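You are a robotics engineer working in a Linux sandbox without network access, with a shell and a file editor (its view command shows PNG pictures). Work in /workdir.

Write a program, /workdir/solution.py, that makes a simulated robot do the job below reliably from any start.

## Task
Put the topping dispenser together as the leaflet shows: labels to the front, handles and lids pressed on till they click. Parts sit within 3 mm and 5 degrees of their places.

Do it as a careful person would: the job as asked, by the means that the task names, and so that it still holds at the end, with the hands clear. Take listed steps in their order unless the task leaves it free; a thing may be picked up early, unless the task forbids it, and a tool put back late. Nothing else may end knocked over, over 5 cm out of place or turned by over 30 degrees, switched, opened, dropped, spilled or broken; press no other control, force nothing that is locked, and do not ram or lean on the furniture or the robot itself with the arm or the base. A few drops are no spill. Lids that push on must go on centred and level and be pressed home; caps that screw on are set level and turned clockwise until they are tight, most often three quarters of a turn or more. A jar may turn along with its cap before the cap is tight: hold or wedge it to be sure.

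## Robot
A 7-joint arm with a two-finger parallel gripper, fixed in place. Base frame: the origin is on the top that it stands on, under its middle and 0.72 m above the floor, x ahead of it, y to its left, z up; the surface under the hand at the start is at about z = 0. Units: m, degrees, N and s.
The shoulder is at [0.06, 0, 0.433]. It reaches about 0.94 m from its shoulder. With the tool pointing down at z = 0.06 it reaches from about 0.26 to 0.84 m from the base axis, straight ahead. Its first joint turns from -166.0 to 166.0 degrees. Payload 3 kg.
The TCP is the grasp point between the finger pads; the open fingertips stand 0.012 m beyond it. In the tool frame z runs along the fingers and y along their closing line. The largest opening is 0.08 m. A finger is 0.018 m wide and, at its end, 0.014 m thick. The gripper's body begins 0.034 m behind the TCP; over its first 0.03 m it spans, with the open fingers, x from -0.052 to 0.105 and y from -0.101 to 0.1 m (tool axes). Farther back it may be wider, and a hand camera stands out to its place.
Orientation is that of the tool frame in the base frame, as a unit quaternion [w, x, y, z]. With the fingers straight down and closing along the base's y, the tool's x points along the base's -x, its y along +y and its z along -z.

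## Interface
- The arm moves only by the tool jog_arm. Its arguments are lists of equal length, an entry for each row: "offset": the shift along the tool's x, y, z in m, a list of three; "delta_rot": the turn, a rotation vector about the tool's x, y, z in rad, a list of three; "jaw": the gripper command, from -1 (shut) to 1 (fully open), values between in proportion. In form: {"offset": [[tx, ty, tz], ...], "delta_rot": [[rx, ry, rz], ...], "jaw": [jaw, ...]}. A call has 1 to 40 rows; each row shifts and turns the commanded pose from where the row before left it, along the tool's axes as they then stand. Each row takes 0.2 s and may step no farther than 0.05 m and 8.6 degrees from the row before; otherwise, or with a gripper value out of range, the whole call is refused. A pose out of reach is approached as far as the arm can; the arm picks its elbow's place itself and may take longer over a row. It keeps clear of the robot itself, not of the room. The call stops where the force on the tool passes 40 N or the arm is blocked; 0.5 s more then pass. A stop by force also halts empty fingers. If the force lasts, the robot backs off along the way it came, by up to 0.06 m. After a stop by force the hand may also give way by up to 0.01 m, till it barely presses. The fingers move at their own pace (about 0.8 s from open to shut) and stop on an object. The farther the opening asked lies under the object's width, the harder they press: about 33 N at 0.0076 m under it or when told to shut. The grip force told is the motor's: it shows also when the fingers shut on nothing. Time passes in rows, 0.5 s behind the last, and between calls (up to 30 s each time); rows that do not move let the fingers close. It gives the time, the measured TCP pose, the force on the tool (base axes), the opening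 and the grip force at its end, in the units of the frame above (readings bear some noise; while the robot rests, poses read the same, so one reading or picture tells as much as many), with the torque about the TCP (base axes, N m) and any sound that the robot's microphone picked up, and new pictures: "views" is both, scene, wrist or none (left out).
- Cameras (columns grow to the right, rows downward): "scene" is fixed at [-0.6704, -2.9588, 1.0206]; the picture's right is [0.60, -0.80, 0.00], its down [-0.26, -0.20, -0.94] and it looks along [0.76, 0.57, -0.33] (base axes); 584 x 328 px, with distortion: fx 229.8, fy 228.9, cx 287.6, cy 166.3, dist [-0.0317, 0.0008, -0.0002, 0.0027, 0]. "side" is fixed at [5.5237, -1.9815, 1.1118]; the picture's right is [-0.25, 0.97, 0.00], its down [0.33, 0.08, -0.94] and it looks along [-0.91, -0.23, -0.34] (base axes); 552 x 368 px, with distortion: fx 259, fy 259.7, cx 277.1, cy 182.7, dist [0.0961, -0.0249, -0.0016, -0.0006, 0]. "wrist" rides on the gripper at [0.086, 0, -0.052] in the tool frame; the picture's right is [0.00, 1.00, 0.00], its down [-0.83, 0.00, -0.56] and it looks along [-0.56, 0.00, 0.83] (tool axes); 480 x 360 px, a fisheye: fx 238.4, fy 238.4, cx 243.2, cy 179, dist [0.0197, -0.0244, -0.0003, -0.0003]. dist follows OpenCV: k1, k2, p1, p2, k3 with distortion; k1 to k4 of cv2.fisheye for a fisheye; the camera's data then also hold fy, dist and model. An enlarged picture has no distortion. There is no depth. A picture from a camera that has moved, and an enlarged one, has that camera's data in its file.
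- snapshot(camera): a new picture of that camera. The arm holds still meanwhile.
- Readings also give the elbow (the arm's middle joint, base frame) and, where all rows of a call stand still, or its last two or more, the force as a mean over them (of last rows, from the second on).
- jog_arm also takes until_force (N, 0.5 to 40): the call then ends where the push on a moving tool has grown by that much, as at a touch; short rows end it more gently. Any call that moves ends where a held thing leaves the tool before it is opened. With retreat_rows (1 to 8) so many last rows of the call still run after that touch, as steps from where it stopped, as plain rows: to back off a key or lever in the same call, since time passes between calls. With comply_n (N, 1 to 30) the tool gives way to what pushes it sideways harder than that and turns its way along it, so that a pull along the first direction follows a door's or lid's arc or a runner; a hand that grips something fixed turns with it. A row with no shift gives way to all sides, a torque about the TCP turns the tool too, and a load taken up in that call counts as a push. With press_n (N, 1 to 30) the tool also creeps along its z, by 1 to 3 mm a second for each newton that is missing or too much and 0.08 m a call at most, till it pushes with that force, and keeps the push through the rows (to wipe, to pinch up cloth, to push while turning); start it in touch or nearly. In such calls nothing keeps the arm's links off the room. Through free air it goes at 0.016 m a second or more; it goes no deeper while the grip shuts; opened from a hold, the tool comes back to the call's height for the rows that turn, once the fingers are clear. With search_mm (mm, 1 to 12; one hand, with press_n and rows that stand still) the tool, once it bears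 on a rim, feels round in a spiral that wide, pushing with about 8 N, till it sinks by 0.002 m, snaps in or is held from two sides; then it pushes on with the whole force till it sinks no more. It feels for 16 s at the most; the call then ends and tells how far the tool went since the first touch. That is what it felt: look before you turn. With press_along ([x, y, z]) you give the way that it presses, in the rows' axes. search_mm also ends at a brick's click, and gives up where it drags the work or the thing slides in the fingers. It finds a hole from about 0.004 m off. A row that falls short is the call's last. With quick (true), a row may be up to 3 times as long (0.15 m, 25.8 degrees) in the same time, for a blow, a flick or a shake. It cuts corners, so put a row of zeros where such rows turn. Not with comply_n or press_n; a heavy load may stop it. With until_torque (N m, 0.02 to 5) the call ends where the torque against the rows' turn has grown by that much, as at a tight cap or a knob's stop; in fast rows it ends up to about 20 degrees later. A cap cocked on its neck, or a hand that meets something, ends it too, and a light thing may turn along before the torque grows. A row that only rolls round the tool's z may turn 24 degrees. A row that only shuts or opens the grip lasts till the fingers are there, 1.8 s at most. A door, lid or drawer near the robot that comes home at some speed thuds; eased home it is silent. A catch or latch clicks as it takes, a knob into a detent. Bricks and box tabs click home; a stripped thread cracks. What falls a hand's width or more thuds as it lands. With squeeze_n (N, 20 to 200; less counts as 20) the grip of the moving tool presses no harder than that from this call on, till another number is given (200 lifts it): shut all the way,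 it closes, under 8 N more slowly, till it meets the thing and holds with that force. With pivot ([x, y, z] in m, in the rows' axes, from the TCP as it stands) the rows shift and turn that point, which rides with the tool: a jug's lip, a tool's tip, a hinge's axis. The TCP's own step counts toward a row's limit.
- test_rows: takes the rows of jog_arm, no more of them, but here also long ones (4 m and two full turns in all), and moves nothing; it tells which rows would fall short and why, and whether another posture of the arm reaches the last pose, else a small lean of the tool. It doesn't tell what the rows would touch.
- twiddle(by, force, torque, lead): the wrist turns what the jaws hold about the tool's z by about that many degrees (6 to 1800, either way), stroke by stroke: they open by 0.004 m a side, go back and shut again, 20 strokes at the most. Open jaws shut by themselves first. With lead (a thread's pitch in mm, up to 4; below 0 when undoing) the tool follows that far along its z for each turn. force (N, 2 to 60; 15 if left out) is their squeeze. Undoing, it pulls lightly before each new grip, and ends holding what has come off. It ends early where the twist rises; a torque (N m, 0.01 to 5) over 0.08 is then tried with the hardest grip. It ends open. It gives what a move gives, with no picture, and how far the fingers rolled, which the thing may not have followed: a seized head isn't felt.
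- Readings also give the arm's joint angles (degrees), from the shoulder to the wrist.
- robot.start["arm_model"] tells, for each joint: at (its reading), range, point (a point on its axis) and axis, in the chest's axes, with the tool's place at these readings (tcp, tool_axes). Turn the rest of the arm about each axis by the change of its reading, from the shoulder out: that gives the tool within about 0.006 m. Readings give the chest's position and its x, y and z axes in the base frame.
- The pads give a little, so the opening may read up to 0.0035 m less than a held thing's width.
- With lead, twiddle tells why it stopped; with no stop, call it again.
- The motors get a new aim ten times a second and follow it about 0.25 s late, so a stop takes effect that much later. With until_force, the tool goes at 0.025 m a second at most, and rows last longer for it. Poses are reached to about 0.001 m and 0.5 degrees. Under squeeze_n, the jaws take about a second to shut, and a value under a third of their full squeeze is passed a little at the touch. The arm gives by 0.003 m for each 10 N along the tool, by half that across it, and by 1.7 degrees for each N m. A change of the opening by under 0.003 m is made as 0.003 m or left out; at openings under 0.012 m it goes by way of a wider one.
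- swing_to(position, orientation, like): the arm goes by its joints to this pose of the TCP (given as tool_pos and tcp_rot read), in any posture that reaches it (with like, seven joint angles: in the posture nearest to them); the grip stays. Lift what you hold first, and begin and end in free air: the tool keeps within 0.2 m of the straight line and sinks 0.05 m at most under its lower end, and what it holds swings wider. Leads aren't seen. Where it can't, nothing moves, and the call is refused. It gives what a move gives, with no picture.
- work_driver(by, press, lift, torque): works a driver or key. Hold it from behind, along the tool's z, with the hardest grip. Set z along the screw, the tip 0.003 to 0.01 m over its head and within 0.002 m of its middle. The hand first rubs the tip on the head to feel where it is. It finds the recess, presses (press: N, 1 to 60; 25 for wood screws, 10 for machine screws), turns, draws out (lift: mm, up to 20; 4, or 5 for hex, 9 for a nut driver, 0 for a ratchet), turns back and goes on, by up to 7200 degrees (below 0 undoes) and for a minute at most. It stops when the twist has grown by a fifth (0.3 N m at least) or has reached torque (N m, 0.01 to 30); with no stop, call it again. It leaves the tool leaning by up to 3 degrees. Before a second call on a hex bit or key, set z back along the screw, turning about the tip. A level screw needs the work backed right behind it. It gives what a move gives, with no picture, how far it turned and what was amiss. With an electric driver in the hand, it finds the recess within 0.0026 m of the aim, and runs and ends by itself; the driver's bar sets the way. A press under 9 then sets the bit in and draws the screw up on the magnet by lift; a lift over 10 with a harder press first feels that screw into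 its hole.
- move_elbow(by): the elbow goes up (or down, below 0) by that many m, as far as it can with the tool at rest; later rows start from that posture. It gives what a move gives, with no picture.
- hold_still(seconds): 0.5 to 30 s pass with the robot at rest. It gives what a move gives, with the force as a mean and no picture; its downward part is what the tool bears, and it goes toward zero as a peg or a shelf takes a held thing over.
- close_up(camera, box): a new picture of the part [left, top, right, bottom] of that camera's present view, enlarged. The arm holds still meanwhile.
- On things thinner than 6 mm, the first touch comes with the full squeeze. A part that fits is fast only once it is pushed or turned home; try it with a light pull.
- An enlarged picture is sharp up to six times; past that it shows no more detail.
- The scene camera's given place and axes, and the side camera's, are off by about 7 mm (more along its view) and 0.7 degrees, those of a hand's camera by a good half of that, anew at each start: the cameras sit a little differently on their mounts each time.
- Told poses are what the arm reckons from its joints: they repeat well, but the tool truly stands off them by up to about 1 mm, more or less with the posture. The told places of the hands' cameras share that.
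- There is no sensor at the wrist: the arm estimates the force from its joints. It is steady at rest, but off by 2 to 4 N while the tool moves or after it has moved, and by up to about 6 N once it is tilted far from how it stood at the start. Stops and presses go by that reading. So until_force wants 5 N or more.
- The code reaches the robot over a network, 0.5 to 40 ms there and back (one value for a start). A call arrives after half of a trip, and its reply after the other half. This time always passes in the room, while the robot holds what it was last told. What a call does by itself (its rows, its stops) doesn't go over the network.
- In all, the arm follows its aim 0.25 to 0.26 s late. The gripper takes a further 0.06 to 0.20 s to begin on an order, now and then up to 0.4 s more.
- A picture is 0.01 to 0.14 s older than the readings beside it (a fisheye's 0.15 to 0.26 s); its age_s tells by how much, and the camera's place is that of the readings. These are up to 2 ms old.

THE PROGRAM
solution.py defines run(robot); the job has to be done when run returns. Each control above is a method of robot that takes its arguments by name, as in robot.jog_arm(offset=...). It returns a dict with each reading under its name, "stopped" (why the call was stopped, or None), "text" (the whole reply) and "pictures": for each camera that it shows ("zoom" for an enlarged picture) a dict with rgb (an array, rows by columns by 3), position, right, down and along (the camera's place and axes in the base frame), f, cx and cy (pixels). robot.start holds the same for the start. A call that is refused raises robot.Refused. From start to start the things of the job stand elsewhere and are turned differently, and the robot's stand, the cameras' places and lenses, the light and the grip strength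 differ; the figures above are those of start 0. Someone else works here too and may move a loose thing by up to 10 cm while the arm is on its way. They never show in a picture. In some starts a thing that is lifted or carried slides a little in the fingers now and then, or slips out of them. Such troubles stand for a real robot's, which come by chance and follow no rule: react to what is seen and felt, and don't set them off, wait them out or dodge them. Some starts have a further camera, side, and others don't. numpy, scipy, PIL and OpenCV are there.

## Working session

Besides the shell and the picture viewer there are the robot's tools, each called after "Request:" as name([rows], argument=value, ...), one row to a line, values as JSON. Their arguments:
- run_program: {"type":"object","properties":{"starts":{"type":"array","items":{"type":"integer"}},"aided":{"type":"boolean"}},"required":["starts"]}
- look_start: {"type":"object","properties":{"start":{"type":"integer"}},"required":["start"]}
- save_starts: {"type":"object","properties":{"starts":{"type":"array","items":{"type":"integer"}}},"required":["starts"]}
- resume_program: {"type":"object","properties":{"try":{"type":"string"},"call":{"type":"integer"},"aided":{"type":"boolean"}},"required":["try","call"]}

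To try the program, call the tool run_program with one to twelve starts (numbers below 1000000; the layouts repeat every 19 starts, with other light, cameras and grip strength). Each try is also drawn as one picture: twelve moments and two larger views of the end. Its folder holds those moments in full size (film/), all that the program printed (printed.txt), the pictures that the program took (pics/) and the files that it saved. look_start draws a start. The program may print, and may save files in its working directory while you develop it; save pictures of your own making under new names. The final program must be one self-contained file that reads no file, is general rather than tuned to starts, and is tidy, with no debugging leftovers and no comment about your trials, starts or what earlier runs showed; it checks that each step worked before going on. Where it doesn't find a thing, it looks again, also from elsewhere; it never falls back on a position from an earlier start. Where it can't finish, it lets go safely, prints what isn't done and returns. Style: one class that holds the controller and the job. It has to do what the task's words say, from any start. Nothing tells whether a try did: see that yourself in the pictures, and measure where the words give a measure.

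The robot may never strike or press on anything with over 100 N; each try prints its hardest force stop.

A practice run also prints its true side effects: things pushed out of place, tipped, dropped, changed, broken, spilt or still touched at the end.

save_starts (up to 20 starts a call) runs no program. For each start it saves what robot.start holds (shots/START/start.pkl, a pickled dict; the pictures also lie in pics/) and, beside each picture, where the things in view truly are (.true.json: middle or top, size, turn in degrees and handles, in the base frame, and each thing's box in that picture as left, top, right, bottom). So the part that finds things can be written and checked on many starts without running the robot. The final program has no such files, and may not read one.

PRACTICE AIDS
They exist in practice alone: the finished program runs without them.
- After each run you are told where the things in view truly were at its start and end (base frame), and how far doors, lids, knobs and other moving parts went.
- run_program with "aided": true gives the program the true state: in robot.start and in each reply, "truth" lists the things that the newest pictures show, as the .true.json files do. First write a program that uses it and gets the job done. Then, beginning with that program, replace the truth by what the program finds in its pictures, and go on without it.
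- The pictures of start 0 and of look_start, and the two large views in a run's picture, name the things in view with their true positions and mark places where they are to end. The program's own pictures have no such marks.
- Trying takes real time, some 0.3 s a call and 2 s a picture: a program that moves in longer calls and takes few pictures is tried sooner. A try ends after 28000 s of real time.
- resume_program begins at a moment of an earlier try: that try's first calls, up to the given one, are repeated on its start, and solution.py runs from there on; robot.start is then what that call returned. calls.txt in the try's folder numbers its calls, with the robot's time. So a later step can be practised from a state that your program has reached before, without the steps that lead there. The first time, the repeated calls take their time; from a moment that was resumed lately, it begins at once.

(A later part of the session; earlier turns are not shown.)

```bash
cd /workdir; cat src/h_look.py
```

```text
    # ---------------------------------------------------------------- looking

    def overview(self):
        """Wide pictures of the whole table from high above, from other places each time."""
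        radius, offset = next(self.rounds)
        bearings = np.array([-65, -25, 15, 55, 95]) + offset
        views = []
        for bearing in bearings[::1 if self.to_polar(self.tool)[1] < 15 else -1]:
            camera = self.from_polar([radius, bearing, 0.56, 0, 0, 0]) @ self.turn("y", 22)
            if self.fly(camera @ self.shift(*-self.LENS[:3, 3])):
                views.append(self.snapshot())
        return views

    def look_round(self, place):
        """Wide pictures of a place on the table from three sides."""
        bearing = self.to_polar(self.shift(*place) @ self.DOWN)[1]
        return [self.snapshot() for twist in (-70, 30, 130) if self.face(place, bearing + twist)]

    def showing(self, views, point, screens=()):
        return [view for view in views if not self.hidden(view, point[None], [*screens, *self.hand(view)])[0]]

    def middle(self, thing):
        return self.apply(thing.pose, self.shapes[thing.kind].middle)

    def outline(self, thing, margin):
        """Points round a thing, for an enlarged picture of it."""
        corners = self.apply(thing.pose, self.shapes[thing.kind].corners)
        return np.vstack([corners + margin * way for way in (*np.eye(3)[:2], *-np.eye(3)[:2])])

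    def search_large(self, kind, views, heights, turns, span, count):
        """Fits of the stand or a leaflet at the places that are most like it, the best first."""
        shape, fits = self.shapes[kind], []
        for pose in self.sweep(shape, heights, views, count):
            seen = self.showing(views, self.apply(pose, shape.middle))
            if seen:
                fits.append(self.match(shape, [pose @ self.turn("z", turn) for turn in turns], seen, span, 0.004, tries=2))
        self.log(kind, [(pose[:2, 3], agree) for pose, agree in fits])  #D
        return sorted(fits, key=lambda entry: -entry[1])

    def survey(self):
        """Finds whatever isn't known: the stand, the leaflets that stand about, and the loose parts."""
        if not self.stand_known:
            views = self.find_stand()
            self.find_leaflets(views, 0.7)
            self.find_parts(views, upright=True)
        if self.lost_at is not None:
            views = self.look_round(self.lost_at)
            for part in self.loose():
                if np.linalg.norm(self.middle(part) - self.lost_at) < 0.2 and self.gone(part, views):
                    self.forget(part)
            self.lost_at, self.searches = None, len(self.ROUNDS)
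            self.find_parts(views, upright=False)
        while self.searches and any(self.missing(kind) for kind in self.PARTS):
            self.log("missing", [(kind, self.missing(kind)) for kind in self.PARTS if self.missing(kind)])  #D
            self.searches -= 1
            self.find_parts(self.overview(), upright=False)

    def gone(self, part, views):
        """Whether the wide pictures show that the part no longer lies where it did."""
        screens = self.screens(part)
        seen = self.showing(views, self.middle(part), screens)
        if seen: self.log("still", part.kind, len(seen), self.fit(self.shapes[part.kind], part.pose, seen, (1, 1, 0, 0, 0, 2), screens, (2, 1.5))[1])  #D
        return bool(seen) and self.fit(self.shapes[part.kind], part.pose, seen, (1, 1, 0, 0, 0, 2), screens, (2, 1.5))[1] < 0.4

    def find_stand(self):
        """Looks for the stand from high above and makes sure of it from close by. Returns the wide pictures."""
        views = [self.snapshot()]
        for _ in self.ROUNDS:
            views += self.overview()
            for pose, agree in self.search_large("stand", views, [0.1045], (0, 180), 0.028, 3)[:2]:
                if agree > 0.3:
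                    self.move_dispenser(self.stand, pose)
                    self.find_leaflets(views, 0.35)
                    self.stand_known = self.calibrate(views)
                if self.stand_known:
                    return views
        raise RuntimeError("the stand isn't to be seen")

    def move_dispenser(self, member, pose):
        """Moves the model of the stand and all that is fitted to it, so that the member has the pose."""
        moved = pose @ np.linalg.inv(member.pose)
        for thing in self.things:
            if thing is self.stand or thing.slot is not None:
                thing.pose = moved @ thing.pose

    def find_leaflets(self, views, least):
        """Takes the best fit of a leaflet, and all others that are good enough, as obstacles."""
        self.things = [thing for thing in self.things if thing.kind != "leaflet"]
        for pose, agree in self.search_large("leaflet", views, [0, 0.265], (-2, 0, 2), 0.06, 4):
            leaflet = self.thing("leaflet", None, pose)
            if agree > (least if self.things[-1].kind == "leaflet" else 0.35) and not self.overlaps(leaflet, 0.03):
                self.things.append(leaflet)
                self.log("leaflet", agree, self.truth(leaflet))  #D

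    def calibrate(self, wide):
        """Fits the stand, and the camera's place on the hand, to pictures from all sides. False if it isn't there."""
        stand, shape, before, views = self.stand, self.shapes["stand"], self.mount, []
        top = self.apply(stand.pose, np.array([0, 0, 0.1]))
        bearing = self.to_polar(stand.pose @ self.DOWN)[1]
        for twist in (-80, 0, 80, 170):
            if self.face(top, bearing + twist, skip=[stand, *self.assembled()]):
                views.append(self.close_up(self.outline(stand, 0.02)))
        spread, mount = (10, 10, 0, 0, 0, 5), (8, 8, 8, 1, 1, 1)
        pose, agree = self.fit(shape, stand.pose, views, spread, self.screens(stand),
                               (20, 14, 10, 8, 5, 3, 2, 1.5, 1.5, 1.5), mount_spread=mount)
        self.log("calibrate", len(views), agree, self.between(np.eye(4), self.mount) * 1000)  #D
        if agree < 0.6:
            self.mount = before
            return False
        pose, agree = self.fit(shape, pose, views + wide, spread, self.screens(stand),
                               (3, 3, 2, 2, 1.5, 1.5, 1.5), mount_spread=mount)
        self.move_dispenser(stand, pose)
        self.log("calibrate", agree, self.between(np.eye(4), self.mount) * 1000, self.truth(stand))  #D
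        self.table += list(self.apply(pose, shape.corners)[:, :2])
        self.read_strips(views + wide)
        return True

    def read_strips(self, views):
        """Reads from the coloured strips on the stand which hopper goes on which side."""
        votes = 0.0
        for view, (x, sign) in itertools.product(views, ((-50, 1), (50, -1))):
            strip = self.apply(self.stand.pose, self.block(x + np.arange(-25, 26, 5), [-40], (87, 93, 99)) * MM)
            first, second = (self.likeness(view, colour) for colour in self.colours)
            seen = ~self.hidden(view, strip, self.screens())
            votes += sign * (seen * self.sample(first - second, self.project(view, strip[None]))).sum()
        self.log("strips", votes)  #D
        if votes < 0:
            self.colours = self.colours[::-1]

    def lying(self, kind, upright):
        """The ways in which a part may lie on the table."""
        rests = np.array(self.PARTS[kind].rests, float)
        if upright:
            rests = rests[1:2] if kind == "handle" else rests[:1]
        return [self.upright(up) for up in rests]

    def match_part(self, kind, place, rests, views, screens, span, fine):
        """The best fit of a part that lies in one of the rests near the place."""
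        shape, fits = self.shapes[kind], []
        for rest in rests:
            on_end = abs(rest[2, 1 if kind == "handle" else 2]) > 0.9 and kind != "wheel"
            period = 180 if not on_end else 1 if kind == "handle" else 90
            spread = (5, 5, 0.3 * fine, 0, 0, 8 * (period > 1))
            poses = [self.lay(kind, self.turn("z", yaw) @ rest, place) for yaw in range(0, period, 6 if fine else 15)]
            pose, agree = self.match(shape, poses, views, span, 0.002 if fine else 0.003, screens, spread, tries=2 + fine)
            fits.append((agree, pose, spread))
            if period == 180 or kind == "chute":
                bulk = self.shift(*self.boxes(kind, [pose])[0][0, 0])
                other = bulk @ self.turn("z", period) @ np.linalg.solve(bulk, pose)
                fits.append((*self.match(shape, [other], views, 0.008, 0.002, screens, spread)[::-1], spread))
        fits = sorted(fits, key=lambda entry: -entry[0])[:1 + fine]
        return max((self.shake(shape, pose, agree, views, spread, screens, count=8 * fine) for agree, pose, spread in fits),
                   key=lambda entry: entry[1])

    def overlaps(self, part, depth=12 * MM):
        """Whether the part would lie inside something else."""
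        boxes = self.boxes(part.kind, [part.pose])
        depths = [-self.separation(boxes, thing)[0] for thing in self.others(part)]
        return max(depths[1:]) > depth or depths[0] > 0.045 and part.kind != "leaflet"

    def missing(self, kind):
        """The colours of those parts of the kind that aren't known."""
        colours = list(self.PARTS[kind].colours)
        for thing in self.things:
            if thing.kind == kind:
                colours.remove(thing.colour)
        return colours

    def find_parts(self, views, upright):
        """Looks in the wide pictures for the parts that aren't known, and makes sure of each from close by."""
        for kind in ("hopper", "wheel", "chute", "lid", "handle") if views else ():
            height, radius = np.array(self.PARTS[kind].patch) * MM
            rests = self.lying(kind, upright)
            for colour in sorted(set(self.missing(kind))):
                screens, guesses = self.screens(), []
                for place, _ in self.spots(colour, height, radius, views, screens, 25 if colour == "white" else 10):
                    seen = self.showing(views, place, screens)
                    if seen and not self.overlaps(self.thing("handle", None, self.shift(*place))):
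                        pose, agree = self.match_part(kind, place[:2], rests, seen, screens, 0.015, False)
                        tint = np.mean([self.tint(view, self.shapes[kind], pose, colour) for view in seen])
                        guesses.append((agree * tint, self.thing(kind, colour, pose)))
                for score, part in sorted(guesses, key=lambda entry: -entry[0])[:5]:
                    if score > 0.15 and colour in self.missing(kind) and not self.overlaps(part, 0.02):
                        if self.study(part, rests):
                            self.things.append(part)
                            self.table.append(self.middle(part)[:2])
                        self.log("found" if self.things[-1] is part else "not found", kind, colour, score, self.middle(part), self.truth(part))  #D

    def forget(self, part):
        """Takes the part off the map, to be looked for again."""
        self.things = [thing for thing in self.things if thing is not part]
        self.lost_at = np.r_[self.middle(part)[:2], 0.02]

    def study(self, part, rests):
        """Measures a loose part from close by, and from a second side if in doubt. False if it isn't there."""
        shape, screens, views, yaw = self.shapes[part.kind], self.screens(part), [], None
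        for least in (0.62, 0.45):
            if self.face(self.middle(part), yaw, skip=[part]):
                views.append(self.close_up(self.outline(part, 0.025)))
            if not views:
                break
            part.pose, agree = self.match_part(part.kind, self.middle(part)[:2], rests, views, screens, 0.02, True)
            if len(views) > 1:
                pose, better = self.shake(shape, part.pose, agree, views, (5, 5, 5, 10, 10, 10), screens)
                self.log("leaning", agree, better, self.delta(part.pose, pose))  #D
                if better > agree + 0.1:
                    part.pose, agree, part.leaning = pose, better - 0.05, True
            tint = np.mean([self.tint(view, shape, part.pose, part.colour) for view in views])
            self.log("study", part.kind, agree, tint); self.show("study", views[-1], [(part.kind, part.pose)])  #D
            if agree < 0.28 or tint < 0.4:
                break
            if agree > least:
                self.read_sides(part, views[-1])
                return not self.overlaps(part)
            yaw = self.to_polar(self.tool)[[1, 3]].sum() + 120
        return False

    def read_sides(self, part, view):
        """Looks for the label's print on those sides of a hopper that the view shows."""
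        band = self.block(np.linspace(-18, 18, 61), [-28.2], np.arange(48, 75, 1.5)) * MM
        for angle in list(part.fronts):
            side = part.pose @ self.turn("z", angle)
            points = self.apply(side, band)
            ray = self.eye(view) - points.mean(0)
            facing = -side[:3, 1] @ ray / np.linalg.norm(ray)
            hidden = self.hidden(view, points, [*self.screens(part), *self.hand(view)])
            if len(part.fronts) > 1 and facing > 0.1 and not hidden.any():
                tones = self.sample(self.tones(view), self.project(view, points).reshape(61, -1, 2)).mean(2)
                self.log("side", angle, facing, np.median(np.abs(tones[3:] - tones[:-3]), 0).max())  #D
                if np.median(np.abs(tones[3:] - tones[:-3]), 0).max() > 0.06:
                    part.fronts = [angle]
                elif facing > 0.2:
                    part.fronts.remove(angle)
        if len(part.fronts) == 1:
            part.pose, part.fronts = part.pose @ self.turn("z", part.fronts[0]), [0]

    def find_label(self, hopper):
        """Looks at the hopper's sides in turn. False if too many of them can't be seen where it stands."""
        for angle in list(hopper.fronts):
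            label = hopper.pose @ self.turn("z", angle) @ self.shift(0, -0.028, 0.06)
            if len(hopper.fronts) > 1 and angle in hopper.fronts:
                if self.face(label[:3, 3], tilt=-5, skip=[hopper], normal=-label[:3, 1]):
                    self.read_sides(hopper, self.look_again(hopper))
        self.log("label", hopper.fronts, self.truth(hopper))  #D
        return len(hopper.fronts) == 1

    def refit(self, thing, pose, view, span, spread, turns=(0,), axes=None, ways=(0, 1), shakes=6):
        """Fits a thing that should be close to the pose; turns are about the axis that is across the ways."""
        axes = np.eye(4) if axes is None else axes
        frame = self.shift(*self.apply(pose, self.shapes[thing.kind].middle))
        frame[:3, :3] = axes[:3, :3]
        poses = [frame @ self.turn("xyz"[3 - sum(ways)], turn) @ np.linalg.solve(frame, pose) for turn in turns]
        return self.match(self.shapes[thing.kind], poses, [view], span, max(span / 10, 0.5 * MM), self.screens(thing),
                          spread, axes, axes[:3, list(ways)].T, 2, shakes)

    def measure_grip(self, view):
        """Measures how the held part sits in the fingers. False if the picture doesn't tell."""
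        part, shape, expected = self.held, self.shapes[self.held.kind], self.tool @ self.grip
        screens = self.screens(part)
        free, seen = (self.edges(view, shape, expected, [*some, *self.hand(view)])[2].sum() for some in ([], screens))
        if seen < 0.6 * free:
            self.log("grip hidden", seen / free)  #D
            return False
        axis = self.PARTS[part.kind].twins[0]
        along, across = expected[:3, "xyz".index(axis)], self.tool[:3, 1]
        pivot = self.tool.copy()
        pivot[:3, :3] = Rotation.from_matrix(np.column_stack([np.cross(across, along), across, along])).as_matrix()
        spins = {"lid": range(-12, 13, 3), "wheel": range(-30, 30, 6)}.get(part.kind, (0,))
        spread = (3, 1.5, 3, 0.5, 4, {"lid": 4, "wheel": 8, "handle": 0}.get(part.kind, 0.2))
        pose, agree = self.fit(shape, expected, [view], spread, screens, (4, 3, 2, 1.5, 1.5), pivot)
        if agree < 0.62:
            pose, agree = self.shake(shape, pose, agree, [view], spread, screens, pivot)
        for span, pitch in ((0.018, 20), (0.032, 40)):
            poses = [pivot @ self.turn("y", angle) @ np.linalg.solve(pivot, expected) @ self.turn(axis, spin)
                     for angle in range(-pitch, pitch + 1, 4) for spin in spins]
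            slid, better = self.match(shape, poses, [view], span, 1.8 * MM, screens, spread, pivot, pivot[:3, [0, 2]].T, 8, 16)
            self.log("grip", part.kind, agree, self.delta(expected, pose, self.tool), better, self.delta(expected, slid, self.tool), self.truth(part, pose))  #D
            if better > agree + 0.04 + 3 * self.gap(pose, slid)[0]:
                pose, agree = slid, better
            if agree > 0.55:
                break
        if agree > 0.4:
            self.grip = np.linalg.solve(self.tool, pose)
        self.last_agree = agree  #D
        return agree > 0.4

    def telling(self, thing, view):
        """Whether the view shows enough of the thing's edges, running both ways, to tell where it is."""
        _, normals, weights = self.edges(view, self.shapes[thing.kind], thing.pose, [*self.screens(thing), *self.hand(view)])
        pixel = np.linalg.norm(self.middle(thing) - self.eye(view)) / view.f
        return np.linalg.eigvalsh(normals.T * weights @ normals)[0] * pixel > 0.02

    def measure_mate(self, mate, view, turning):
        """Measures where the dispenser stands by one of its parts, or by the stand if that is hidden;
        with turning, also how it is turned."""
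        mate = next((thing for thing in (mate, self.stand) if self.telling(thing, view)), None)
        if mate is None:
            self.log("mate hidden")  #D
            return
        expected = self.shift(z=-self.stand.pose[2, 3]) @ mate.pose
        pose, agree = self.fit(self.shapes[mate.kind], expected, [view], (1, 1, 0.7, 0, 0, turning), self.screens(mate),
                               (5, 3, 2, 1.5, 1.5))
        moved, better = self.refit(mate, expected, view, 0.005, (3, 3, 1, 0, 0, 2 * turning))
        self.log("mate", mate.kind, agree, self.delta(mate.pose, pose, self.stand.pose), better, self.delta(mate.pose, moved, self.stand.pose), self.truth(mate, pose))  #D
        if better > agree + 0.08:
            pose, agree = moved, better
        if agree < 0.4:
            self.stand_known = False
            raise RuntimeError("the dispenser isn't where it stood")
        self.move_dispenser(mate, pose)

    def sits(self, part):
        """Whether the part is seen in its place, from where the hand is or else from a better view."""
        turns = range(0, 60, 10) if part.kind == "wheel" else (0,)
        for again in (False, True):
            if again and not self.face(self.middle(part), skip=[part, self.mate(part.kind, part.slot)]):
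                break
            view = self.close_up(self.outline(part, 0.015))
            pose, agree = self.refit(part, part.pose, view, 0.004, (2, 2, 2, 1, len(turns), 2), turns, part.pose, (0, 2), 4)
            self.log("seated", part.kind, agree, self.delta(part.pose, pose, self.stand.pose), self.truth(part, rel=True)); self.show("seated", view, [(part.kind, pose)])  #D
            if agree > 0.35:
                return True
        return False

    def look_again(self, part):
        """Measures a loose part from where the hand is, and returns the view."""
        view = self.close_up(self.outline(part, 0.015))
        turning = part.kind != "handle" or self.ready(part)
        spread = (5, 5, 2, 3, 3, 8) if part.leaning else (5, 5, 0.5, 0, 0, 8 * turning)
        pose, agree = self.refit(part, part.pose, view, 0.012, spread, range(-12, 13, 4) if turning else (0,))
        self.log("look", part.kind, agree, self.delta(part.pose, pose), self.truth(part, pose)); self.show("take", view, [(part.kind, pose)])  #D
        if agree < 0.4:
            self.forget(part)
            raise RuntimeError("it isn't where it lay")
        part.pose = pose if part.leaning else self.lay(part.kind, pose, self.apply(pose, self.shapes[part.kind].middle)[:2])
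        return view
```

```bash
cd /workdir; cat src/i_grasp.py
```

```text
    # --------------------------------------------------------------- planning

    def fitted(self, kind, slot):
        """The part of that kind in the slot, or None."""
        return next((thing for thing in self.things if thing.kind == kind and thing.slot == slot), None)

    def assembled(self):
        return [thing for thing in self.things if thing.slot is not None]

    def loose(self, kind=None):
        return [thing for thing in self.things
                if thing.kind in self.PARTS and thing.slot is None and kind in (None, thing.kind)]

    def mate(self, kind, slot):
        return self.stand if kind == "chute" else self.fitted(self.PARTS[kind].onto, slot)

    def goal(self, kind, slot, like=None):
        """Where the part belongs; of its like turns, the one nearest to the given pose."""
        pose = self.mate(kind, slot).pose @ self.shift(*np.array(self.PARTS[kind].place) * MM)
        if kind == "chute":
            pose = pose @ self.shift(0.1 * slot - 0.05)
        return pose if like is None else self.twin(kind, pose, like)

    def twin(self, kind, pose, like):
        axis, step = self.PARTS[kind].twins
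        return max((pose @ self.turn(axis, angle) for angle in range(0, 360, step)),
                   key=lambda other: np.sum(other[:3, :3] * like[:3, :3]))

    def grasps(self, part, tilts, aside=False):
        """Ways to take a part where it lies; with aside, also those that only serve to move it."""
        x, y, z = np.eye(3)
        ring = [self.turn("z" if part.kind == "lid" else "y", angle)[:3, 0] for angle in range(0, 180, 15)]
        holds = {
            "chute": [((0, 0, 70), (x, y), 56, 0), ((0, 0, 78), (x, y), 56, 10)],
            "wheel": [((0, -36.5, 0.5), ring[::4], 8, 0), ((0, -39.5, 5), ring[:1], 8, 15)],
            "handle": [((0, -3, 0), ring, 32, 0), ((0, -7, 0), ring[:1], 32, 5), ((0, -7, 5), ring[:1], 32, 12)],
            "hopper": [((0, 0, 80), (x, y), 56, 0), ((0, 0, 90), (x, y), 56, 10)],
            "lid": [((0, 0, 25.5), ring, 18, 0)],
        }[part.kind]
        if aside:
            holds += {
                "chute": [((0, 0, 40), (x, y), 56, 20)] + [((0, 0, 13), (x, y), 44, 25)] * int(part.pose[2, 2] < -0.9),
                "wheel": [((0, 7, 0), (x,), 40, 5), ((0, 40, 0), (x,), 8, 15)],
                "hopper": [((0, 0, 22), (x, y), 56, 20)],
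                "lid": [((0, 0, 8), (x, y), 56, 20)],
            }.get(part.kind, [])
        found = []
        for point, ways, width, cost in holds:
            for way, side, tilt in itertools.product(ways, (1, -1), tilts):
                way = side * part.pose[:3, :3] @ way
                if abs(way[2]) < (0.13 if ways is ring else 0.52):
                    opening, lean = min(80, width + 22) * MM, np.radians(abs(tilt))
                    tip = (12 * np.cos(lean) + 9 * np.sin(lean)) * MM
                    place = self.apply(part.pose, np.array(point) * MM)
                    place[2] = max(place[2] + (tip - 12 * MM) * (part.kind == "lid"),
                                   tip + 2.5 * MM + abs(way[2]) * (opening / 2 + 0.015))
                    tool = (self.shift(*place) @ self.turn("z", np.degrees(np.arctan2(-way[0], way[1])))
                            @ self.turn("x", np.degrees(np.arcsin(way[2]))) @ self.tool_pose((0, 0, 0), 0, tilt))
                    grip = np.linalg.solve(tool, part.pose)
                    end_on = part.kind == "wheel" and grip[0, 3] < -0.01
                    found.append(SimpleNamespace(grip=grip, width=width * MM, tilt=tilt, opening=opening,
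                                                 cost=cost + abs(tilt) / 2 + 35 * end_on))
        body = self.hand_at([np.linalg.inv(grasp.grip) for grasp in found] + [np.eye(4)], 0, 6)
        clear = self.separation(body, self.thing(part.kind, None, np.eye(4))) > 2 * MM
        return [grasp for grasp, good in zip(found, clear) if good]

    def strain(self, part, tools, opening, backs=((0, 0, 0), (0, 0, 0.04), (0, 0, 0.08))):
        """How awkward each tool pose and the way to it are: infinite where they can't be, more where
        the like has failed before, and BLOCKED more for each loose part that is in the way."""
        tools, things = np.array(tools), self.others(part)
        movable = np.array([thing.kind in self.PARTS and thing.slot is None for thing in things])
        gaps, room = np.ones((len(tools), len(things))), np.full(len(tools), 90.0)
        gaps[:, 0] = self.lowest(self.hand_at(tools, 0, 6))
        for back in [*backs, None]:
            usable = (gaps[:, ~movable].min(1) > 2 * MM) & (room > 3)
            if back is not None and usable.any():
                nearer, less = self.clearance(self.shift(*back) @ tools[usable], opening, things)
                gaps[usable], room[usable] = np.minimum(gaps[usable], nearer), np.minimum(room[usable], less)
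        blocks = movable & (gaps < 4 * MM)
        costs = 60 * np.exp(-np.where(blocks, 1, gaps).min(1).clip(0) / (6 * MM)) + 2 * np.maximum(0, 22 - room)
        for failed in self.failed:
            alike = np.einsum("nij,ij->n", tools[:, :3, :3], failed[:3, :3]) > 1 + 2 * np.cos(np.radians(18))
            costs += 50 * alike * (np.linalg.norm(tools[:, :3, 3] - failed[:3, 3], axis=1) < 0.03)
        return np.where(usable, costs + self.BLOCKED * blocks.sum(1), np.inf)

    def in_the_way(self, part, grasp):
        tool, things = part.pose @ np.linalg.inv(grasp.grip), [thing for thing in self.loose() if thing is not part]
        gaps = self.clearance([self.shift(z=up) @ tool for up in (0, 0.04, 0.08)], grasp.opening, things)[0]
        return [thing for thing, gap in zip(things, gaps.T) if gap.min() < 4 * MM]

    def best_grasps(self, part, grasps, count):
        """The easiest of the grasps, with the strain of the pick added to their cost."""
        for opening in {grasp.opening for grasp in grasps}:
            group = [grasp for grasp in grasps if grasp.opening == opening]
            tools = [part.pose @ np.linalg.inv(grasp.grip) for grasp in group]
            for grasp, cost in zip(group, self.strain(part, tools, opening)):
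                grasp.cost += cost
        return sorted((grasp for grasp in grasps if np.isfinite(grasp.cost)), key=lambda grasp: grasp.cost)[:count]

    def ready(self, part):
        """Whether the part lies on the table the same way up as it is to be fitted."""
        return abs(part.pose[2, 1]) < 0.3 if part.kind in ("wheel", "handle") else part.pose[2, 2] > 0.9

    def plan_fit(self, part, slot):
        """The best way to take the part from where it lies to its slot, or None."""
        spec, goal = self.PARTS[part.kind], self.goal(part.kind, slot)
        grasps = self.best_grasps(part, self.grasps(part, range(-30, 41, 10)), 100) if self.ready(part) else []
        if not grasps:
            return None
        axis, step = spec.twins
        angles = range(0, 360, step) if axis == "z" else (0, -15, 15, -30, 30)
        options = list(itertools.product(grasps, angles))
        tools = [goal @ self.turn(axis, angle) @ np.linalg.inv(grasp.grip) for grasp, angle in options]
        out = -goal[:3, :3] @ spec.way * (spec.depth + self.STANDOFF) * MM
        costs = self.strain(part, tools, grasps[0].width + 0.01, [(0, 0, 0), out, (0, 0, 0.05), out + (0, 0, 0.025)])
        costs += [grasp.cost + abs(angle) / 3 * (axis == "y") for grasp, angle in options]
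        best = costs.argmin()
        if np.isfinite(costs[best]):
            return SimpleNamespace(part=part, grasp=options[best][0], tool=tools[best], slot=slot, cost=costs[best])
        return None

    def free_spots(self, part, count=8):
        """The most open places among those between which the parts lay, and the room round them."""
        cells = self.level(0)[::4, ::4].reshape(-1, 3)
        reach = np.linalg.norm(cells[:, :2] - self.shoulder[:2], axis=1)
        cells = cells[(self.inside(cells) > 0) & (reach > 0.24) & (reach < 0.66)]
        posts = self.placed_boxes(np.array([[self.shift(*cell[:2], 0.03)] for cell in cells]), [MM, MM, 0.03])
        room = np.min([0.05 + self.inside(cells), *(self.separation(posts, thing) for thing in self.others(part))], 0)
        spots = []
        for index in np.argsort(-room):
            if room[index] > 0.05 and all(np.linalg.norm(cells[index] - spot) > 0.05 for spot, _ in spots):
                spots.append((cells[index], room[index]))
        return spots[:count]

    def plan_move(self, part, slot=None, keep_clear=None):
        """The best way to set the part down elsewhere, turned toward the way up that it needs, or None.

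        With slot, it is to be easy to fit from there; with keep_clear, out of the way of that plan.
        """
        pairs = [] if self.ready(part) else self.rightings(part)
        if not pairs or pairs[0][0].cost > self.BLOCKED:
            plain = self.best_grasps(part, self.grasps(part, range(-20, 41, 10), True), 6)
            pairs = [(grasp, grasp.tilt) for grasp in plain if not pairs or grasp.cost < self.BLOCKED] or pairs
        options = [SimpleNamespace(part=part, grasp=grasp, tool=self.set_down(part, grasp, tilt, spot[:2], yaw), slot=None,
                                   cost=grasp.cost + 400 * max(0, 0.14 - room) + 60 * np.linalg.norm(spot - part.pose[:3, 3]))
                   for (grasp, tilt), (spot, room), yaw in itertools.product(pairs, self.free_spots(part), range(0, 360, 30))]
        if not options:
            return None
        costs = self.strain(part, [option.tool for option in options], max(grasp.opening for grasp, _ in pairs))
        if keep_clear is not None:
            hand = self.hand_at([keep_clear.part.pose @ np.linalg.inv(keep_clear.grasp.grip)], 0.08)
            for index in np.flatnonzero(np.isfinite(costs)):
                placed = self.thing(part.kind, None, options[index].tool @ options[index].grasp.grip)
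                costs[index] += self.BLOCKED * (self.separation(hand, placed)[0] < 0.015)
        for option, cost in zip(options, costs):
            option.cost += cost if cost < self.BLOCKED else np.inf
        options = sorted((option for option in options if np.isfinite(option.cost)), key=lambda option: option.cost)
        if slot is None or not options:
            return options[0] if options else None
        home, tried = part.pose, []
        for option in options:
            part.pose = self.rested(part.kind, option.tool @ option.grasp.grip)
            if len(tried) < 8 and all(self.gap(part.pose, pose)[1] > 40 or self.gap(part.pose, pose)[0] > 0.1 for _, pose in tried):
                then = self.plan_fit(part, slot) if self.ready(part) else option
                option.cost += then.cost if then else 10 * self.BLOCKED
                tried.append((option, part.pose))
                if then and then.cost < 70:
                    break
        part.pose = home
        return min((option for option, _ in tried), key=lambda option: option.cost)

    def rightings(self, part):
        """The easiest grasps, each with the tilt of the tool that turns the part toward the way up that it needs."""
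        quarter = 72 if part.kind == "handle" else 90
        pairs = [(grasp, grasp.tilt + way * quarter) for way in (-1, 1)
                 for grasp in self.best_grasps(part, self.grasps(part, -way * np.array([25, 36, 47, 58]), True), 24)]
        pairs = [pair for pair in pairs if self.righted(part, self.tool_pose((0, 0, 0), 0, pair[1]) @ pair[0].grip)
                 and self.lowest(self.hand_at([self.set_down(part, *pair, (0, 0), 0)], 0, 6))[0] > 2 * MM]
        return sorted(pairs, key=lambda pair: pair[0].cost)[:4]

    def righted(self, part, pose):
        """Whether the part, let go at the pose, is nearer to the way up that it needs."""
        pose = self.rested(part.kind, pose)
        return abs(pose[2, 1]) < 0.3 if part.kind == "handle" else pose[2, 2] > part.pose[2, 2] + 0.3

    def set_down(self, part, grasp, tilt, place, yaw):
        """The tool pose at which the held part touches the table at the place."""
        tool, shape = self.tool_pose((0, 0, 0), yaw, tilt), self.shapes[part.kind]
        middle, corners = (self.apply(tool @ grasp.grip, points) for points in (shape.middle, shape.corners))
        return self.shift(*(place - middle[:2]), -corners[:, 2].min()) @ tool

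    def rested(self, kind, pose):
        """The pose in which a part comes to lie on the table when it is let go at the pose."""
        ups = np.array(self.PARTS[kind].rests, float)
        if kind in ("wheel", "handle"):
            pose = max((pose @ self.turn("y", angle) for angle in range(0, 360, 60 if kind == "wheel" else 5)),
                       key=lambda other: other[2, 2])
        else:
            ups = np.vstack([self.apply(self.turn("z", angle), ups) for angle in range(0, 360, 90)])
        up = max(ups @ pose[:3, :3].T, key=lambda way: way[2])
        return self.lay(kind, self.upright(up) @ pose, self.apply(pose, self.shapes[kind].middle)[:2])

    def upright(self, up):
        """The least turn that makes the direction point up."""
        axis = np.cross(up, (0, 0, 1)) + (1e-9, 0, 0)
        return self.screw(np.r_[0, 0, 0, axis / np.linalg.norm(axis) * np.arctan2(np.hypot(*up[:2]), up[2])])

    def lay(self, kind, pose, place):
        """The pose shifted so that the part lies on the table with its middle over the place."""
        shape = self.shapes[kind]
        return self.shift(*(place - self.apply(pose, shape.middle)[:2]), -self.apply(pose, shape.corners)[:, 2].min()) @ pose

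    def cramped(self):
        """The loose parts that will be much harder to take once the steps up to theirs are done."""
        def ease(part):
            grasps = self.best_grasps(part, self.grasps(part, range(-20, 41, 10), True), 1)
            return grasps[0].cost % self.BLOCKED if grasps else np.inf

        real, parts = self.things, self.loose()
        now, later = [ease(part) for part in parts], {}
        self.things = list(real)
        for kind in self.PARTS:
            self.things += [self.thing(kind, None, self.goal(kind, slot), slot) for slot in (0, 1)]
            later.update({index: ease(part) for index, part in enumerate(parts) if part.kind == kind})
        self.things = real
        self.log("cramped", [(part.kind, now[index], later[index]) for index, part in enumerate(parts) if later[index] > 15])  #D
        return [part for index, part in enumerate(parts) if later[index] > now[index] + 40]

    def plan(self, kind, slot):
        """The next move toward getting a part into the slot."""
        parts = [part for part in self.loose(kind) if kind != "hopper" or part.colour == self.colours[slot]]
        if not parts:
            raise RuntimeError(f"no {kind} is to be seen")
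        plans = [self.plan_fit(part, slot) for part in parts
                 if self.ready(part) and (kind != "hopper" or self.find_label(part))]
        if min((plan.cost for plan in plans if plan), default=np.inf) > 0.8 * self.BLOCKED:
            plans += [self.plan_move(part, slot) for part in parts]
        plan = min(filter(None, plans), key=lambda plan: plan.cost + 40 * (plan.slot is None), default=None)
        if not self.assembled():
            plan = next(filter(None, map(self.plan_move, self.cramped())), plan)
        for _ in range(3):
            blockers = self.in_the_way(plan.part, plan.grasp) if plan else []
            if blockers:
                plan = self.plan_move(blockers[0], keep_clear=plan)
        if plan is None:
            for part in parts:
                self.forget(part)
            raise RuntimeError(f"there is no way to take a {kind} and fit it")
        return plan
```

```bash
cd /workdir; cat src/j_act.py; cat dev/t41.py
```

```text
    # --------------------------------------------------------------- handling

    def feel(self, goal, force=8, step=0.004):
        """Goes straight toward the goal until something resists. False if something did."""
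        free = self.jog(self.line(self.tool, goal, step), rest=2, until_force=force)
        if self.held and not self.holding():
            raise RuntimeError(f"the {self.held.kind} slipped out of the fingers")
        return free

    def holding(self):
        return self.held is not None and self.reading["grip_width"] > self.width - 4 * MM

    def take(self, part, grasp):
        """Takes hold of a loose part and lifts it."""
        self.set_jaw(grasp.opening)
        self.go(self.shift(z=0.08) @ part.pose @ np.linalg.inv(grasp.grip))
        self.look_again(part)
        tool = part.pose @ np.linalg.inv(grasp.grip)
        arrived = self.settle(self.shift(z=0.08) @ tool, 2 * MM) and self.feel(tool, step=0.005)
        if arrived and not self.settle(tool, 0.6 * MM): self.log("unsettled", self.delta(tool, self.tool), np.degrees(self.angles), self.force, self.reading["text"][:300])  #D
        if not (arrived and self.settle(tool, 0.6 * MM)):
            raise RuntimeError(f"the hand can't get down to the {part.kind}")
        self.look_again(part)
        distance, angle = self.gap(part.pose, tool @ grasp.grip)
        if distance > 5 * MM or angle > 10:
            raise RuntimeError(f"the {part.kind} has moved")
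        self.set_jaw(0)
        self.log("width", self.reading["grip_width"], self.force)  #D
        if abs(self.reading["grip_width"] - grasp.width + 0.7 * MM) > 3.5 * MM:
            self.set_jaw(grasp.opening)
            self.forget(part)
            raise RuntimeError(f"the fingers missed the {part.kind}")
        self.held, self.grip, self.width, self.taken_at = part, grasp.grip, grasp.width, tool
        self.move(self.line(self.tool, self.shift(z=0.02) @ tool, 0.006))

    def let_go(self, opening, rest=0):
        """Opens the fingers and lifts the hand off the part."""
        self.held = None
        self.set_jaw(opening)
        self.move([], rest)
        self.rise(0.06)

    def held_outline(self):
        return self.outline(self.thing(self.held.kind, None, self.tool @ self.grip), 0.008)

    def put_down(self, tool):
        """Sets the held part on the table, with the hand at about that pose."""
        part = self.held
        self.go(self.shift(z=0.03) @ tool)
        view = self.close_up(self.held_outline())
        self.measure_grip(view)
        self.show("put", view, [(part.kind, self.tool @ self.grip)])  #D
        if part.kind not in ("wheel", "handle") and self.ready(part):
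            tool = self.rested(part.kind, tool @ self.grip) @ np.linalg.inv(self.grip)
        tool = self.shift(z=-self.apply(tool @ self.grip, self.shapes[part.kind].corners)[:, 2].min()) @ tool
        self.settle(self.shift(z=0.02) @ tool, MM)
        self.feel(self.shift(z=-MM) @ tool, 6, 0.003)
        self.log("put", part.kind, self.delta(tool, self.tool), self.force)  #D
        part.pose, part.leaning = self.rested(part.kind, self.tool @ self.grip), False
        self.let_go(self.width + 0.008, 3)

    def way(self):
        """The direction in which the held part goes home."""
        return self.stand.pose[:3, :3] @ self.PARTS[self.held.kind].way

    def before(self, tool, back):
        """The tool's pose with the held part drawn out of its place and that many mm farther."""
        return self.shift(*-self.way() * (self.PARTS[self.held.kind].depth + back) * MM) @ tool

    def short(self, tool):
        return (tool[:3, 3] - self.tool[:3, 3]) @ self.way()

    def align(self, slot, like, back):
        """Brings the held part before its place, by a picture that shows both.

        Returns the tool's pose with the part home.
        """
        part = self.held
        mate = self.mate("wheel" if part.kind == "handle" else part.kind, slot)
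        target = self.thing(part.kind, None, self.goal(part.kind, slot))
        beside = self.outline(mate, 0.005) if part.kind == "handle" else self.outline(target, 0.02)
        view = self.close_up(np.vstack([self.held_outline(), beside]))
        self.measure_grip(view)
        self.show("align", view, [(part.kind, self.tool @ self.grip), (mate.kind, mate.pose)])  #D
        self.measure_mate(mate, view, part.kind != "handle")
        tool = self.goal(part.kind, slot, like @ self.grip) @ np.linalg.inv(self.grip)
        if min(self.separation(self.hand_at([tool], self.width), thing)[0] for thing in self.others()) < -2 * MM:
            raise RuntimeError(f"the {part.kind} has slid too far in the fingers")
        self.settle(self.before(tool, back))
        if self.gap(self.tool, self.before(tool, back))[0] > MM: self.log("unsettled", self.delta(self.before(tool, back), self.tool), np.degrees(self.angles))  #D
        if self.gap(self.tool, self.before(tool, back))[0] > 4 * MM:
            raise RuntimeError("the arm can't get there")
        return tool

    def push_in(self, tool):
        """Lowers the held part into its place. False if it didn't get there."""
        self.feel(self.shift(*self.way() * 4 * MM) @ tool, 8, 0.002)
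        self.log("push", self.short(tool) * 1000, self.delta(tool, self.tool, self.stand.pose), self.force, self.truth(self.held, self.tool @ self.grip, True))  #D
        return self.short(tool) < min(0.45 * self.PARTS[self.held.kind].depth, 6) * MM

    def press(self, limit, count):
        """Presses on step by step, up to the limit (N), until there is a click. False if none came."""
        for _ in range(count):
            if "snap" in self.heard or -self.force @ self.way() > limit:
                break
            stopped = not self.jog([self.shift(*self.way() * 1.5 * MM) @ self.tool], rest=3)
            self.log("press", self.force)  #D
            if stopped:
                break
        return "snap" in self.heard

    def push_handle(self, tool):
        """Presses the held handle onto its shaft, which slides back by its play, and draws that forward again."""
        home = self.shift(*self.way() * self.PLAY) @ tool
        self.feel(self.shift(*self.way() * 2 * MM) @ home, 7, 0.002)
        self.log("push", self.short(home) * 1000, self.delta(home, self.tool, self.stand.pose), self.force, self.heard, self.truth(self.held, self.tool @ self.grip, True))  #D
        clicked = "snap" in self.heard or self.short(home) < 5 * MM and self.press(11, 3)
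        if clicked:
            self.settle(tool)
        return clicked

    def push_lid(self, tool):
        """Presses the held lid onto its hopper; if it sticks half way in, it is let fall level first."""
        self.push_in(tool)
        if 2.5 * MM < self.short(tool) < 5 * MM:
            self.set_jaw(self.width + 0.005)
            self.set_jaw(0)
        clicked = self.short(tool) < 5 * MM and self.press(45, 18)
        self.jog([self.shift(z=self.GIVE * max(0, self.force[2])) @ self.tool], rest=3)
        return clicked

    def seat(self, plan):
        """Fits the held part into its slot and lets go of it."""
        part = self.held
        push = {"handle": self.push_handle, "lid": self.push_lid}.get(part.kind, self.push_in)
        self.go(self.before(plan.tool, self.STANDOFF))
        self.align(plan.slot, plan.tool, 5)
        for _ in range(4):
            tool = self.align(plan.slot, plan.tool, 2)
            self.heard = ""
            if push(tool):
                break
            self.move(self.line(self.tool, self.before(tool, 8), 0.004), rest=3)
        else:
            raise RuntimeError(f"the {part.kind} doesn't go in")
        part.slot = plan.slot
        part.pose = self.goal(part.kind, plan.slot)
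        self.let_go(self.width + 0.01)
        if not self.sits(part):
            self.forget(part)
            raise RuntimeError(f"the {part.kind} hasn't stayed in its place")

    # -------------------------------------------------------------------- job

    def recover(self, tried=None):
        """Frees the hand after a step toward the tried pose has failed; a part that it holds goes back."""
        self.jog([], rest=6)
        if self.held and self.reading["grip_width"] < 2.5 * MM:
            self.log("DROPPED", self.held.kind, (self.tool @ self.grip)[:3, 3], self.truth(self.held, self.tool @ self.grip))  #D
            self.held.pose = self.tool @ self.grip
            self.forget(self.held)
            self.held = None
            self.set_jaw(0.014)
        elif tried is not None:
            self.failed.append(tried)
        self.rise(0.06)
        if self.held and self.holding():
            self.put_down(self.taken_at)
        elif self.held:
            self.log("HANGING", self.held.kind, self.reading["grip_width"])  #D
            self.abandon()

    def abandon(self):
        """Lowers a part that hangs askew in the fingers till it touches where it came from, and lets go."""
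        part, self.width = self.held, self.reading["grip_width"]
        self.fly(self.shift(z=0.08) @ self.taken_at)
        self.jog(self.line(self.tool, self.shift(z=self.taken_at[2, 3] - self.tool[2, 3]) @ self.tool, 0.004), until_force=6)
        part.pose = self.tool @ self.grip
        self.forget(part)
        self.let_go(min(0.08, self.width + 0.02))

    def install(self, kind, slot):
        """Gets a part of the kind into the slot, clearing the way for it and trying again as needed."""
        trouble, tried = None, None
        if self.missing(kind):
            self.searches = len(self.ROUNDS)
        for _ in range(14):
            try:
                if trouble:
                    self.recover(tried)
                trouble, tried = None, None
                if self.fitted(kind, slot):
                    return
                self.survey()
                plan = self.plan(kind, slot)
                self.log("PLAN", kind, slot, plan.part.kind, "fit" if plan.slot is not None else "move", plan.grasp.tilt, plan.cost, self.to_polar(plan.tool))  #D
                tried = plan.part.pose @ np.linalg.inv(plan.grasp.grip)
                self.take(plan.part, plan.grasp)
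                tried = plan.tool
                if plan.slot is None:
                    self.put_down(plan.tool)
                else:
                    self.seat(plan)
            except RuntimeError as error:
                self.log("ERROR", kind, slot, error)  #D
                trouble = error
        if not self.fitted(kind, slot):
            raise trouble or RuntimeError(f"no {kind} could be brought into place")

    def withdraw(self):
        """Lets go of what is still held, on the table, and lifts the hand clear."""
        for release in (self.recover, self.recover, self.abandon, self.abandon):
            try:
                if self.held:
                    release()
                if self.fly(self.from_polar([0.4, self.to_polar(self.tool)[1], 0.42, 0, 0, 0])):
                    return
            except RuntimeError as error:
                print("While withdrawing:", error)

    def run(self):
        try:
            self.survey()
            slots = sorted((0, 1), key=lambda slot: self.to_polar(self.goal("chute", slot) @ self.DOWN)[0])
            for kind, slot in itertools.product(self.PARTS, slots):
                self.install(kind, slot)
        except RuntimeError as error:
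            print("Stopped:", error)
        self.withdraw()
        undone = [f"{self.SIDES[slot]} {kind}" for kind in self.PARTS for slot in (0, 1) if not self.fitted(kind, slot)]
        print("Not fitted: " + ", ".join(undone) if undone else "The dispenser is put together.")


def run(robot):
    DispenserJob(robot).run()
from t10 import *
import os
def fake(j):
    j.n=[0,0.]
    def swing(q):
        j.n[0]+=1; j.n[1]+=0.8+np.degrees(np.abs(q-j.angles).max())/42; j.angles=q; j.tool=j.forward(q[None])[0][0]; return True
    def jog(path,rest=0,**k):
        for p in path:
            q,ok=j.solve(p[None],j.angles[None],j.joint_range[:,1]); j.angles=q[0]; j.tool=j.forward(q)[0][0]
            if not ok[0]: return False
        return True
    j.swing=swing; j.jog=jog; j.reading=dict(j.reading,stopped=None)
    def op(w): j.jaw=w/0.04-1; j.reading['grip_width']=w
    j.set_jaw=op
if __name__=='__main__':
 for s in ([int(a) for a in sys.argv[1:]] or D):
    j=world(s); j.things=[t for t in j.things if t.pose[2,3]>-0.5]; out=[]; t0=time.time(); tc=[]; fake(j)
    if os.environ.get('V'): j.log=lambda *a:print('   ',k,*a) if k==os.environ['V'] else 0
    j.table+=[j.middle(t)[:2] for t in j.loose()]+list(j.apply(j.stand.pose,j.shapes['stand'].corners)[:,:2])
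    for k in j.PARTS:
        order=sorted((0,1),key=lambda sl:j.to_polar(j.stand.pose@j.shift(0.1*sl-0.05)@j.DOWN)[0])
        for slot in order:
            for n in range(6):
                keep=list(j.things)
                try: p=j.plan(k,slot)
                except RuntimeError as e:
                    j.things=keep; out.append('FAIL '+k); part=j.loose(k)[0]; part.pose=j.goal(k,slot); part.slot=slot; break
                j.log('PLAN',p.slot,p.cost,j.to_polar(p.tool))
                T=p.part.pose@np.linalg.inv(p.grasp.grip); j.set_jaw(p.grasp.opening); j.n=[0,0]
                t1=time.time(); ok=j.fly(j.shift(z=0.08)@T); tc.append(time.time()-t1); c='f%d'%j.n[0] if ok else 'NOFLY'
                if not ok: j.swing(j.postures([j.shift(z=0.08)@T])[0][0])
                if not j.jog(j.line(j.tool,T,0.005)): c+=' DOWN!'
                j.held,j.grip,j.width=p.part,p.grasp.grip,p.grasp.width
                j.jog([j.shift(z=0.02)@T]); j.n=[0,0]
                goal=j.shift(z=0.03)@p.tool if p.slot is None else j.before(p.tool,j.STANDOFF)
                if os.environ.get('V')==k and os.environ.get('P'):
                    w=j.low_way(goal) or [goal]; a,rm=j.postures(w)
                    for u in range(0,len(w),4): print(j.to_polar(w[u]),np.degrees(a[u]).round(),rm[u].round())
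                if j.creep(goal): c+=' h%d'%j.n[0] if j.n[0] else ''
                else: c+=' FLOWN' if j.fly(goal) else ' STUCK'
                if not j.jog(j.line(j.tool,p.tool,0.005)): c+=' IN!'
                j.held=None; j.set_jaw(j.width+0.01)
                if p.cost>60: c+=' c%.0f'%p.cost
                if p.slot is None: p.part.pose=j.rested(p.part.kind,p.tool@p.grasp.grip)
                else: p.part.pose=j.goal(k,slot); p.part.slot=slot
                j.rise(0.06)
                if j.tool[2,3]-p.tool[2,3]<0.055: c+=' r%.0f'%((j.tool[2,3]-p.tool[2,3])*1000)
                if p.slot is None: out.append('mv-%s %s'%(p.part.kind[:2],c))
                else: out.append('%s %s'%(k[:2].upper(),c)); break
            else:
                out.append('LOOP '+k); part=j.loose(k)[0]; part.pose=j.goal(k,slot); part.slot=slot
    print(s,'|'.join(out),'%.0fs %.1f'%(time.time()-t0,max(tc)),flush=True)
```

```bash
cd /workdir; cat dev/t48.py; cat dev/t10.py; cat dev/sub.py; cat dev/lg.sh; cat dev/build.py; ls dev
```

```text
from t10 import *
j=world(18); j.things=[t for t in j.things if t.pose[2,3]>-0.5]
for k in ('chute','wheel'):
  for sl,c in enumerate(j.loose(k)): c.pose=j.goal(k,sl); c.slot=sl
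part=j.loose('handle')[0]; part.pose=j.shift(0.41,0.354,0.016)@j.turn('z',-30); j.things=[t for t in j.things if t is part or t.slot is not None or t.kind not in j.PARTS]; spec=j.PARTS['handle']; goal=j.goal('handle',0)
gr=j.best_grasps(part,j.grasps(part,range(-30,41,10)),100); op=list(itertools.product(gr,(0,-15,15,-30,30))) if 'itertools' in dir() else [(g,a) for g in gr for a in (0,-15,15,-30,30)]
tools=[goal@j.turn('y',a)@np.linalg.inv(g.grip) for g,a in op]; out=-goal[:3,:3]@spec.way*(13+22)*MM
c=j.strain(part,tools,0.042,[(0,0,0),out,(0,0,0.05),out+(0,0,0.025)])
for i in np.argsort(c)[:14]:
    a,r=j.postures([j.shift(*out)@tools[i]]); print('%.0f+%.0f'%(c[i],op[i][0].cost),j.to_polar(tools[i]),np.degrees(a[0]).round(),r.round())
from off import *
import pickle
D=load()
LEAF={7:(0.041,0.52,85),14:(0.033,0.474,85),16:(0.031,0.468,84),17:(0.074,0.525,93),2:(0.05,0.46,90),11:(0.03,0.46,90),13:(0.03,0.46,90),15:(0.06,0.47,90)}
Job.find_label=lambda self,h:True
def world(s):
    d=D[s]; j=job(d)
    for t in d['truth']:
        k=KIND.get(t['name'])
        if not k: continue
        P=tpose(j,t)
        if k=='handle': P=P@j.shift(z=0.01)@j.turn('x',-90)
        j.things.append(j.thing(k,t['name'].split()[0],P))
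        if k=='stand': j.stand=j.things[-1]
    if not any(t.kind=='leaflet' for t in j.things): j.things.append(j.thing('leaflet',None,j.shift(*LEAF[s][:2])@j.turn('z',LEAF[s][2])))
    return j
if __name__=='__main__':
  for s in D:
    j=world(s); placed={}; out=[]; t0=time.time()
    for k,spec in j.PARTS.items():
        for slot in (0,1):
            mate=j.stand.pose@j.shift(0.1*slot-0.05) if k=='chute' else placed[spec.onto,slot].pose
            goal=mate@j.shift(*np.array(spec.place)*MM)
            c=[t for t in j.things if t.kind==k and t.slot is None and (k!='hopper' or t.colour==('green','orange')[slot])]
            if k=='handle':
                p=c[0]; gs=j.grasps(k,j.shift(0.5,0,0.016),(-30,-20,-10,0,10,20,30)); cs=j.seat_strain(p,goal,gs)[0].min(1)+[abs(g.tilt)/2 for g in gs]; g,cost=gs[cs.argmin()],cs.min()
            else:
                pl=[j.plan_direct(p,goal) for p in c]; i=np.argmin([x[1] for x in pl]); p=c[i]; g,cost=pl[i]
            out.append('%s %s/%.0f'%(k[:2],g.tilt if g else '-',cost))
            p.pose=goal; p.slot=slot; placed[k,slot]=p
    print(s,' | '.join(out),'%.0fs'%(time.time()-t0))
def sub(f,a,b,n=1):
    f='/workdir/src/'+f+('' if f.endswith('.py') else '.py')
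    s=open(f).read(); assert a in s,(f,a); open(f,'w').write(s.replace(a,b,n))

import re
def rep(f,name,new):
    p='/workdir/src/'+f+'.py'; s=open(p).read()
    m=re.search(r'(    @\w+\n)?    def %s\(.*?(?=\n\n    (?:@|def |# -)|\n\n\ndef |\Z)'%name,s,re.S); assert m,name
    tail='\n' if m.end()==len(s) else ''
    open(p,'w').write(s[:m.start()]+new.strip('\n')+tail+s[m.end():])
#!/bin/bash
# lg.sh run [pattern] : short view of the logs
for d in /workdir/runs/$1_start${3:-*}; do echo "== $d"; grep -v " pic \|None stopped in row" $d/log.txt | grep -E "${2:-ERROR|push|press|ROUTE|astray|REFUSED|swing off|Trace|Error|missing|\*}" | cut -c6-${W:-190}; done
import sys,glob,re
src=''.join(open(f).read() for f in sorted(glob.glob('/workdir/src/*.py')))
if len(sys.argv)>1:
    src+=''.join('\n\n'+open('/workdir/dev/'+a+'.py').read() for a in sys.argv[1:])
else:
    src=''.join(l for l in src.splitlines(True) if not l.rstrip().endswith('#D'))
open('/workdir/solution.py','w').write(src); compile(src,'solution.py','exec'); print(len(src.splitlines()),'lines')
aid.py
base.py
build.py
cal.py
collect.py
dbg.py
dims.py
ds.py
e1.py
e2.py
e3.py
e4.py
exp1.py
ih.py
lg.sh
maps.py
meas.py
meas2.py
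mounts.pkl
mounts_true.pkl
off.py
pk.py
rp.py
sh.py
sheet.py
sub.py
t1.py
t10.py
t11.py
t12.py
t13.py
t14.py
t2.py
t20.py
t21.py
t22.py
t23.py
t24.py
t25.py
t26.py
t27.py
t28.py
t29.py
t3.py
t30.py
t31.py
t31b.py
t32.py
t33.py
t34.py
t35.py
t36.py
t37.py
t38.py
t39.py
t4.py
t40.py
t41.py
t42.py
t43.py
t44.py
t45.py
t46.py
t47.py
t48.py
t5.py
t6.py
t7.py
t8.py
t9.py
v1.py
x1.py
x_reach.py
x_reach2.py
x_swing.py
```

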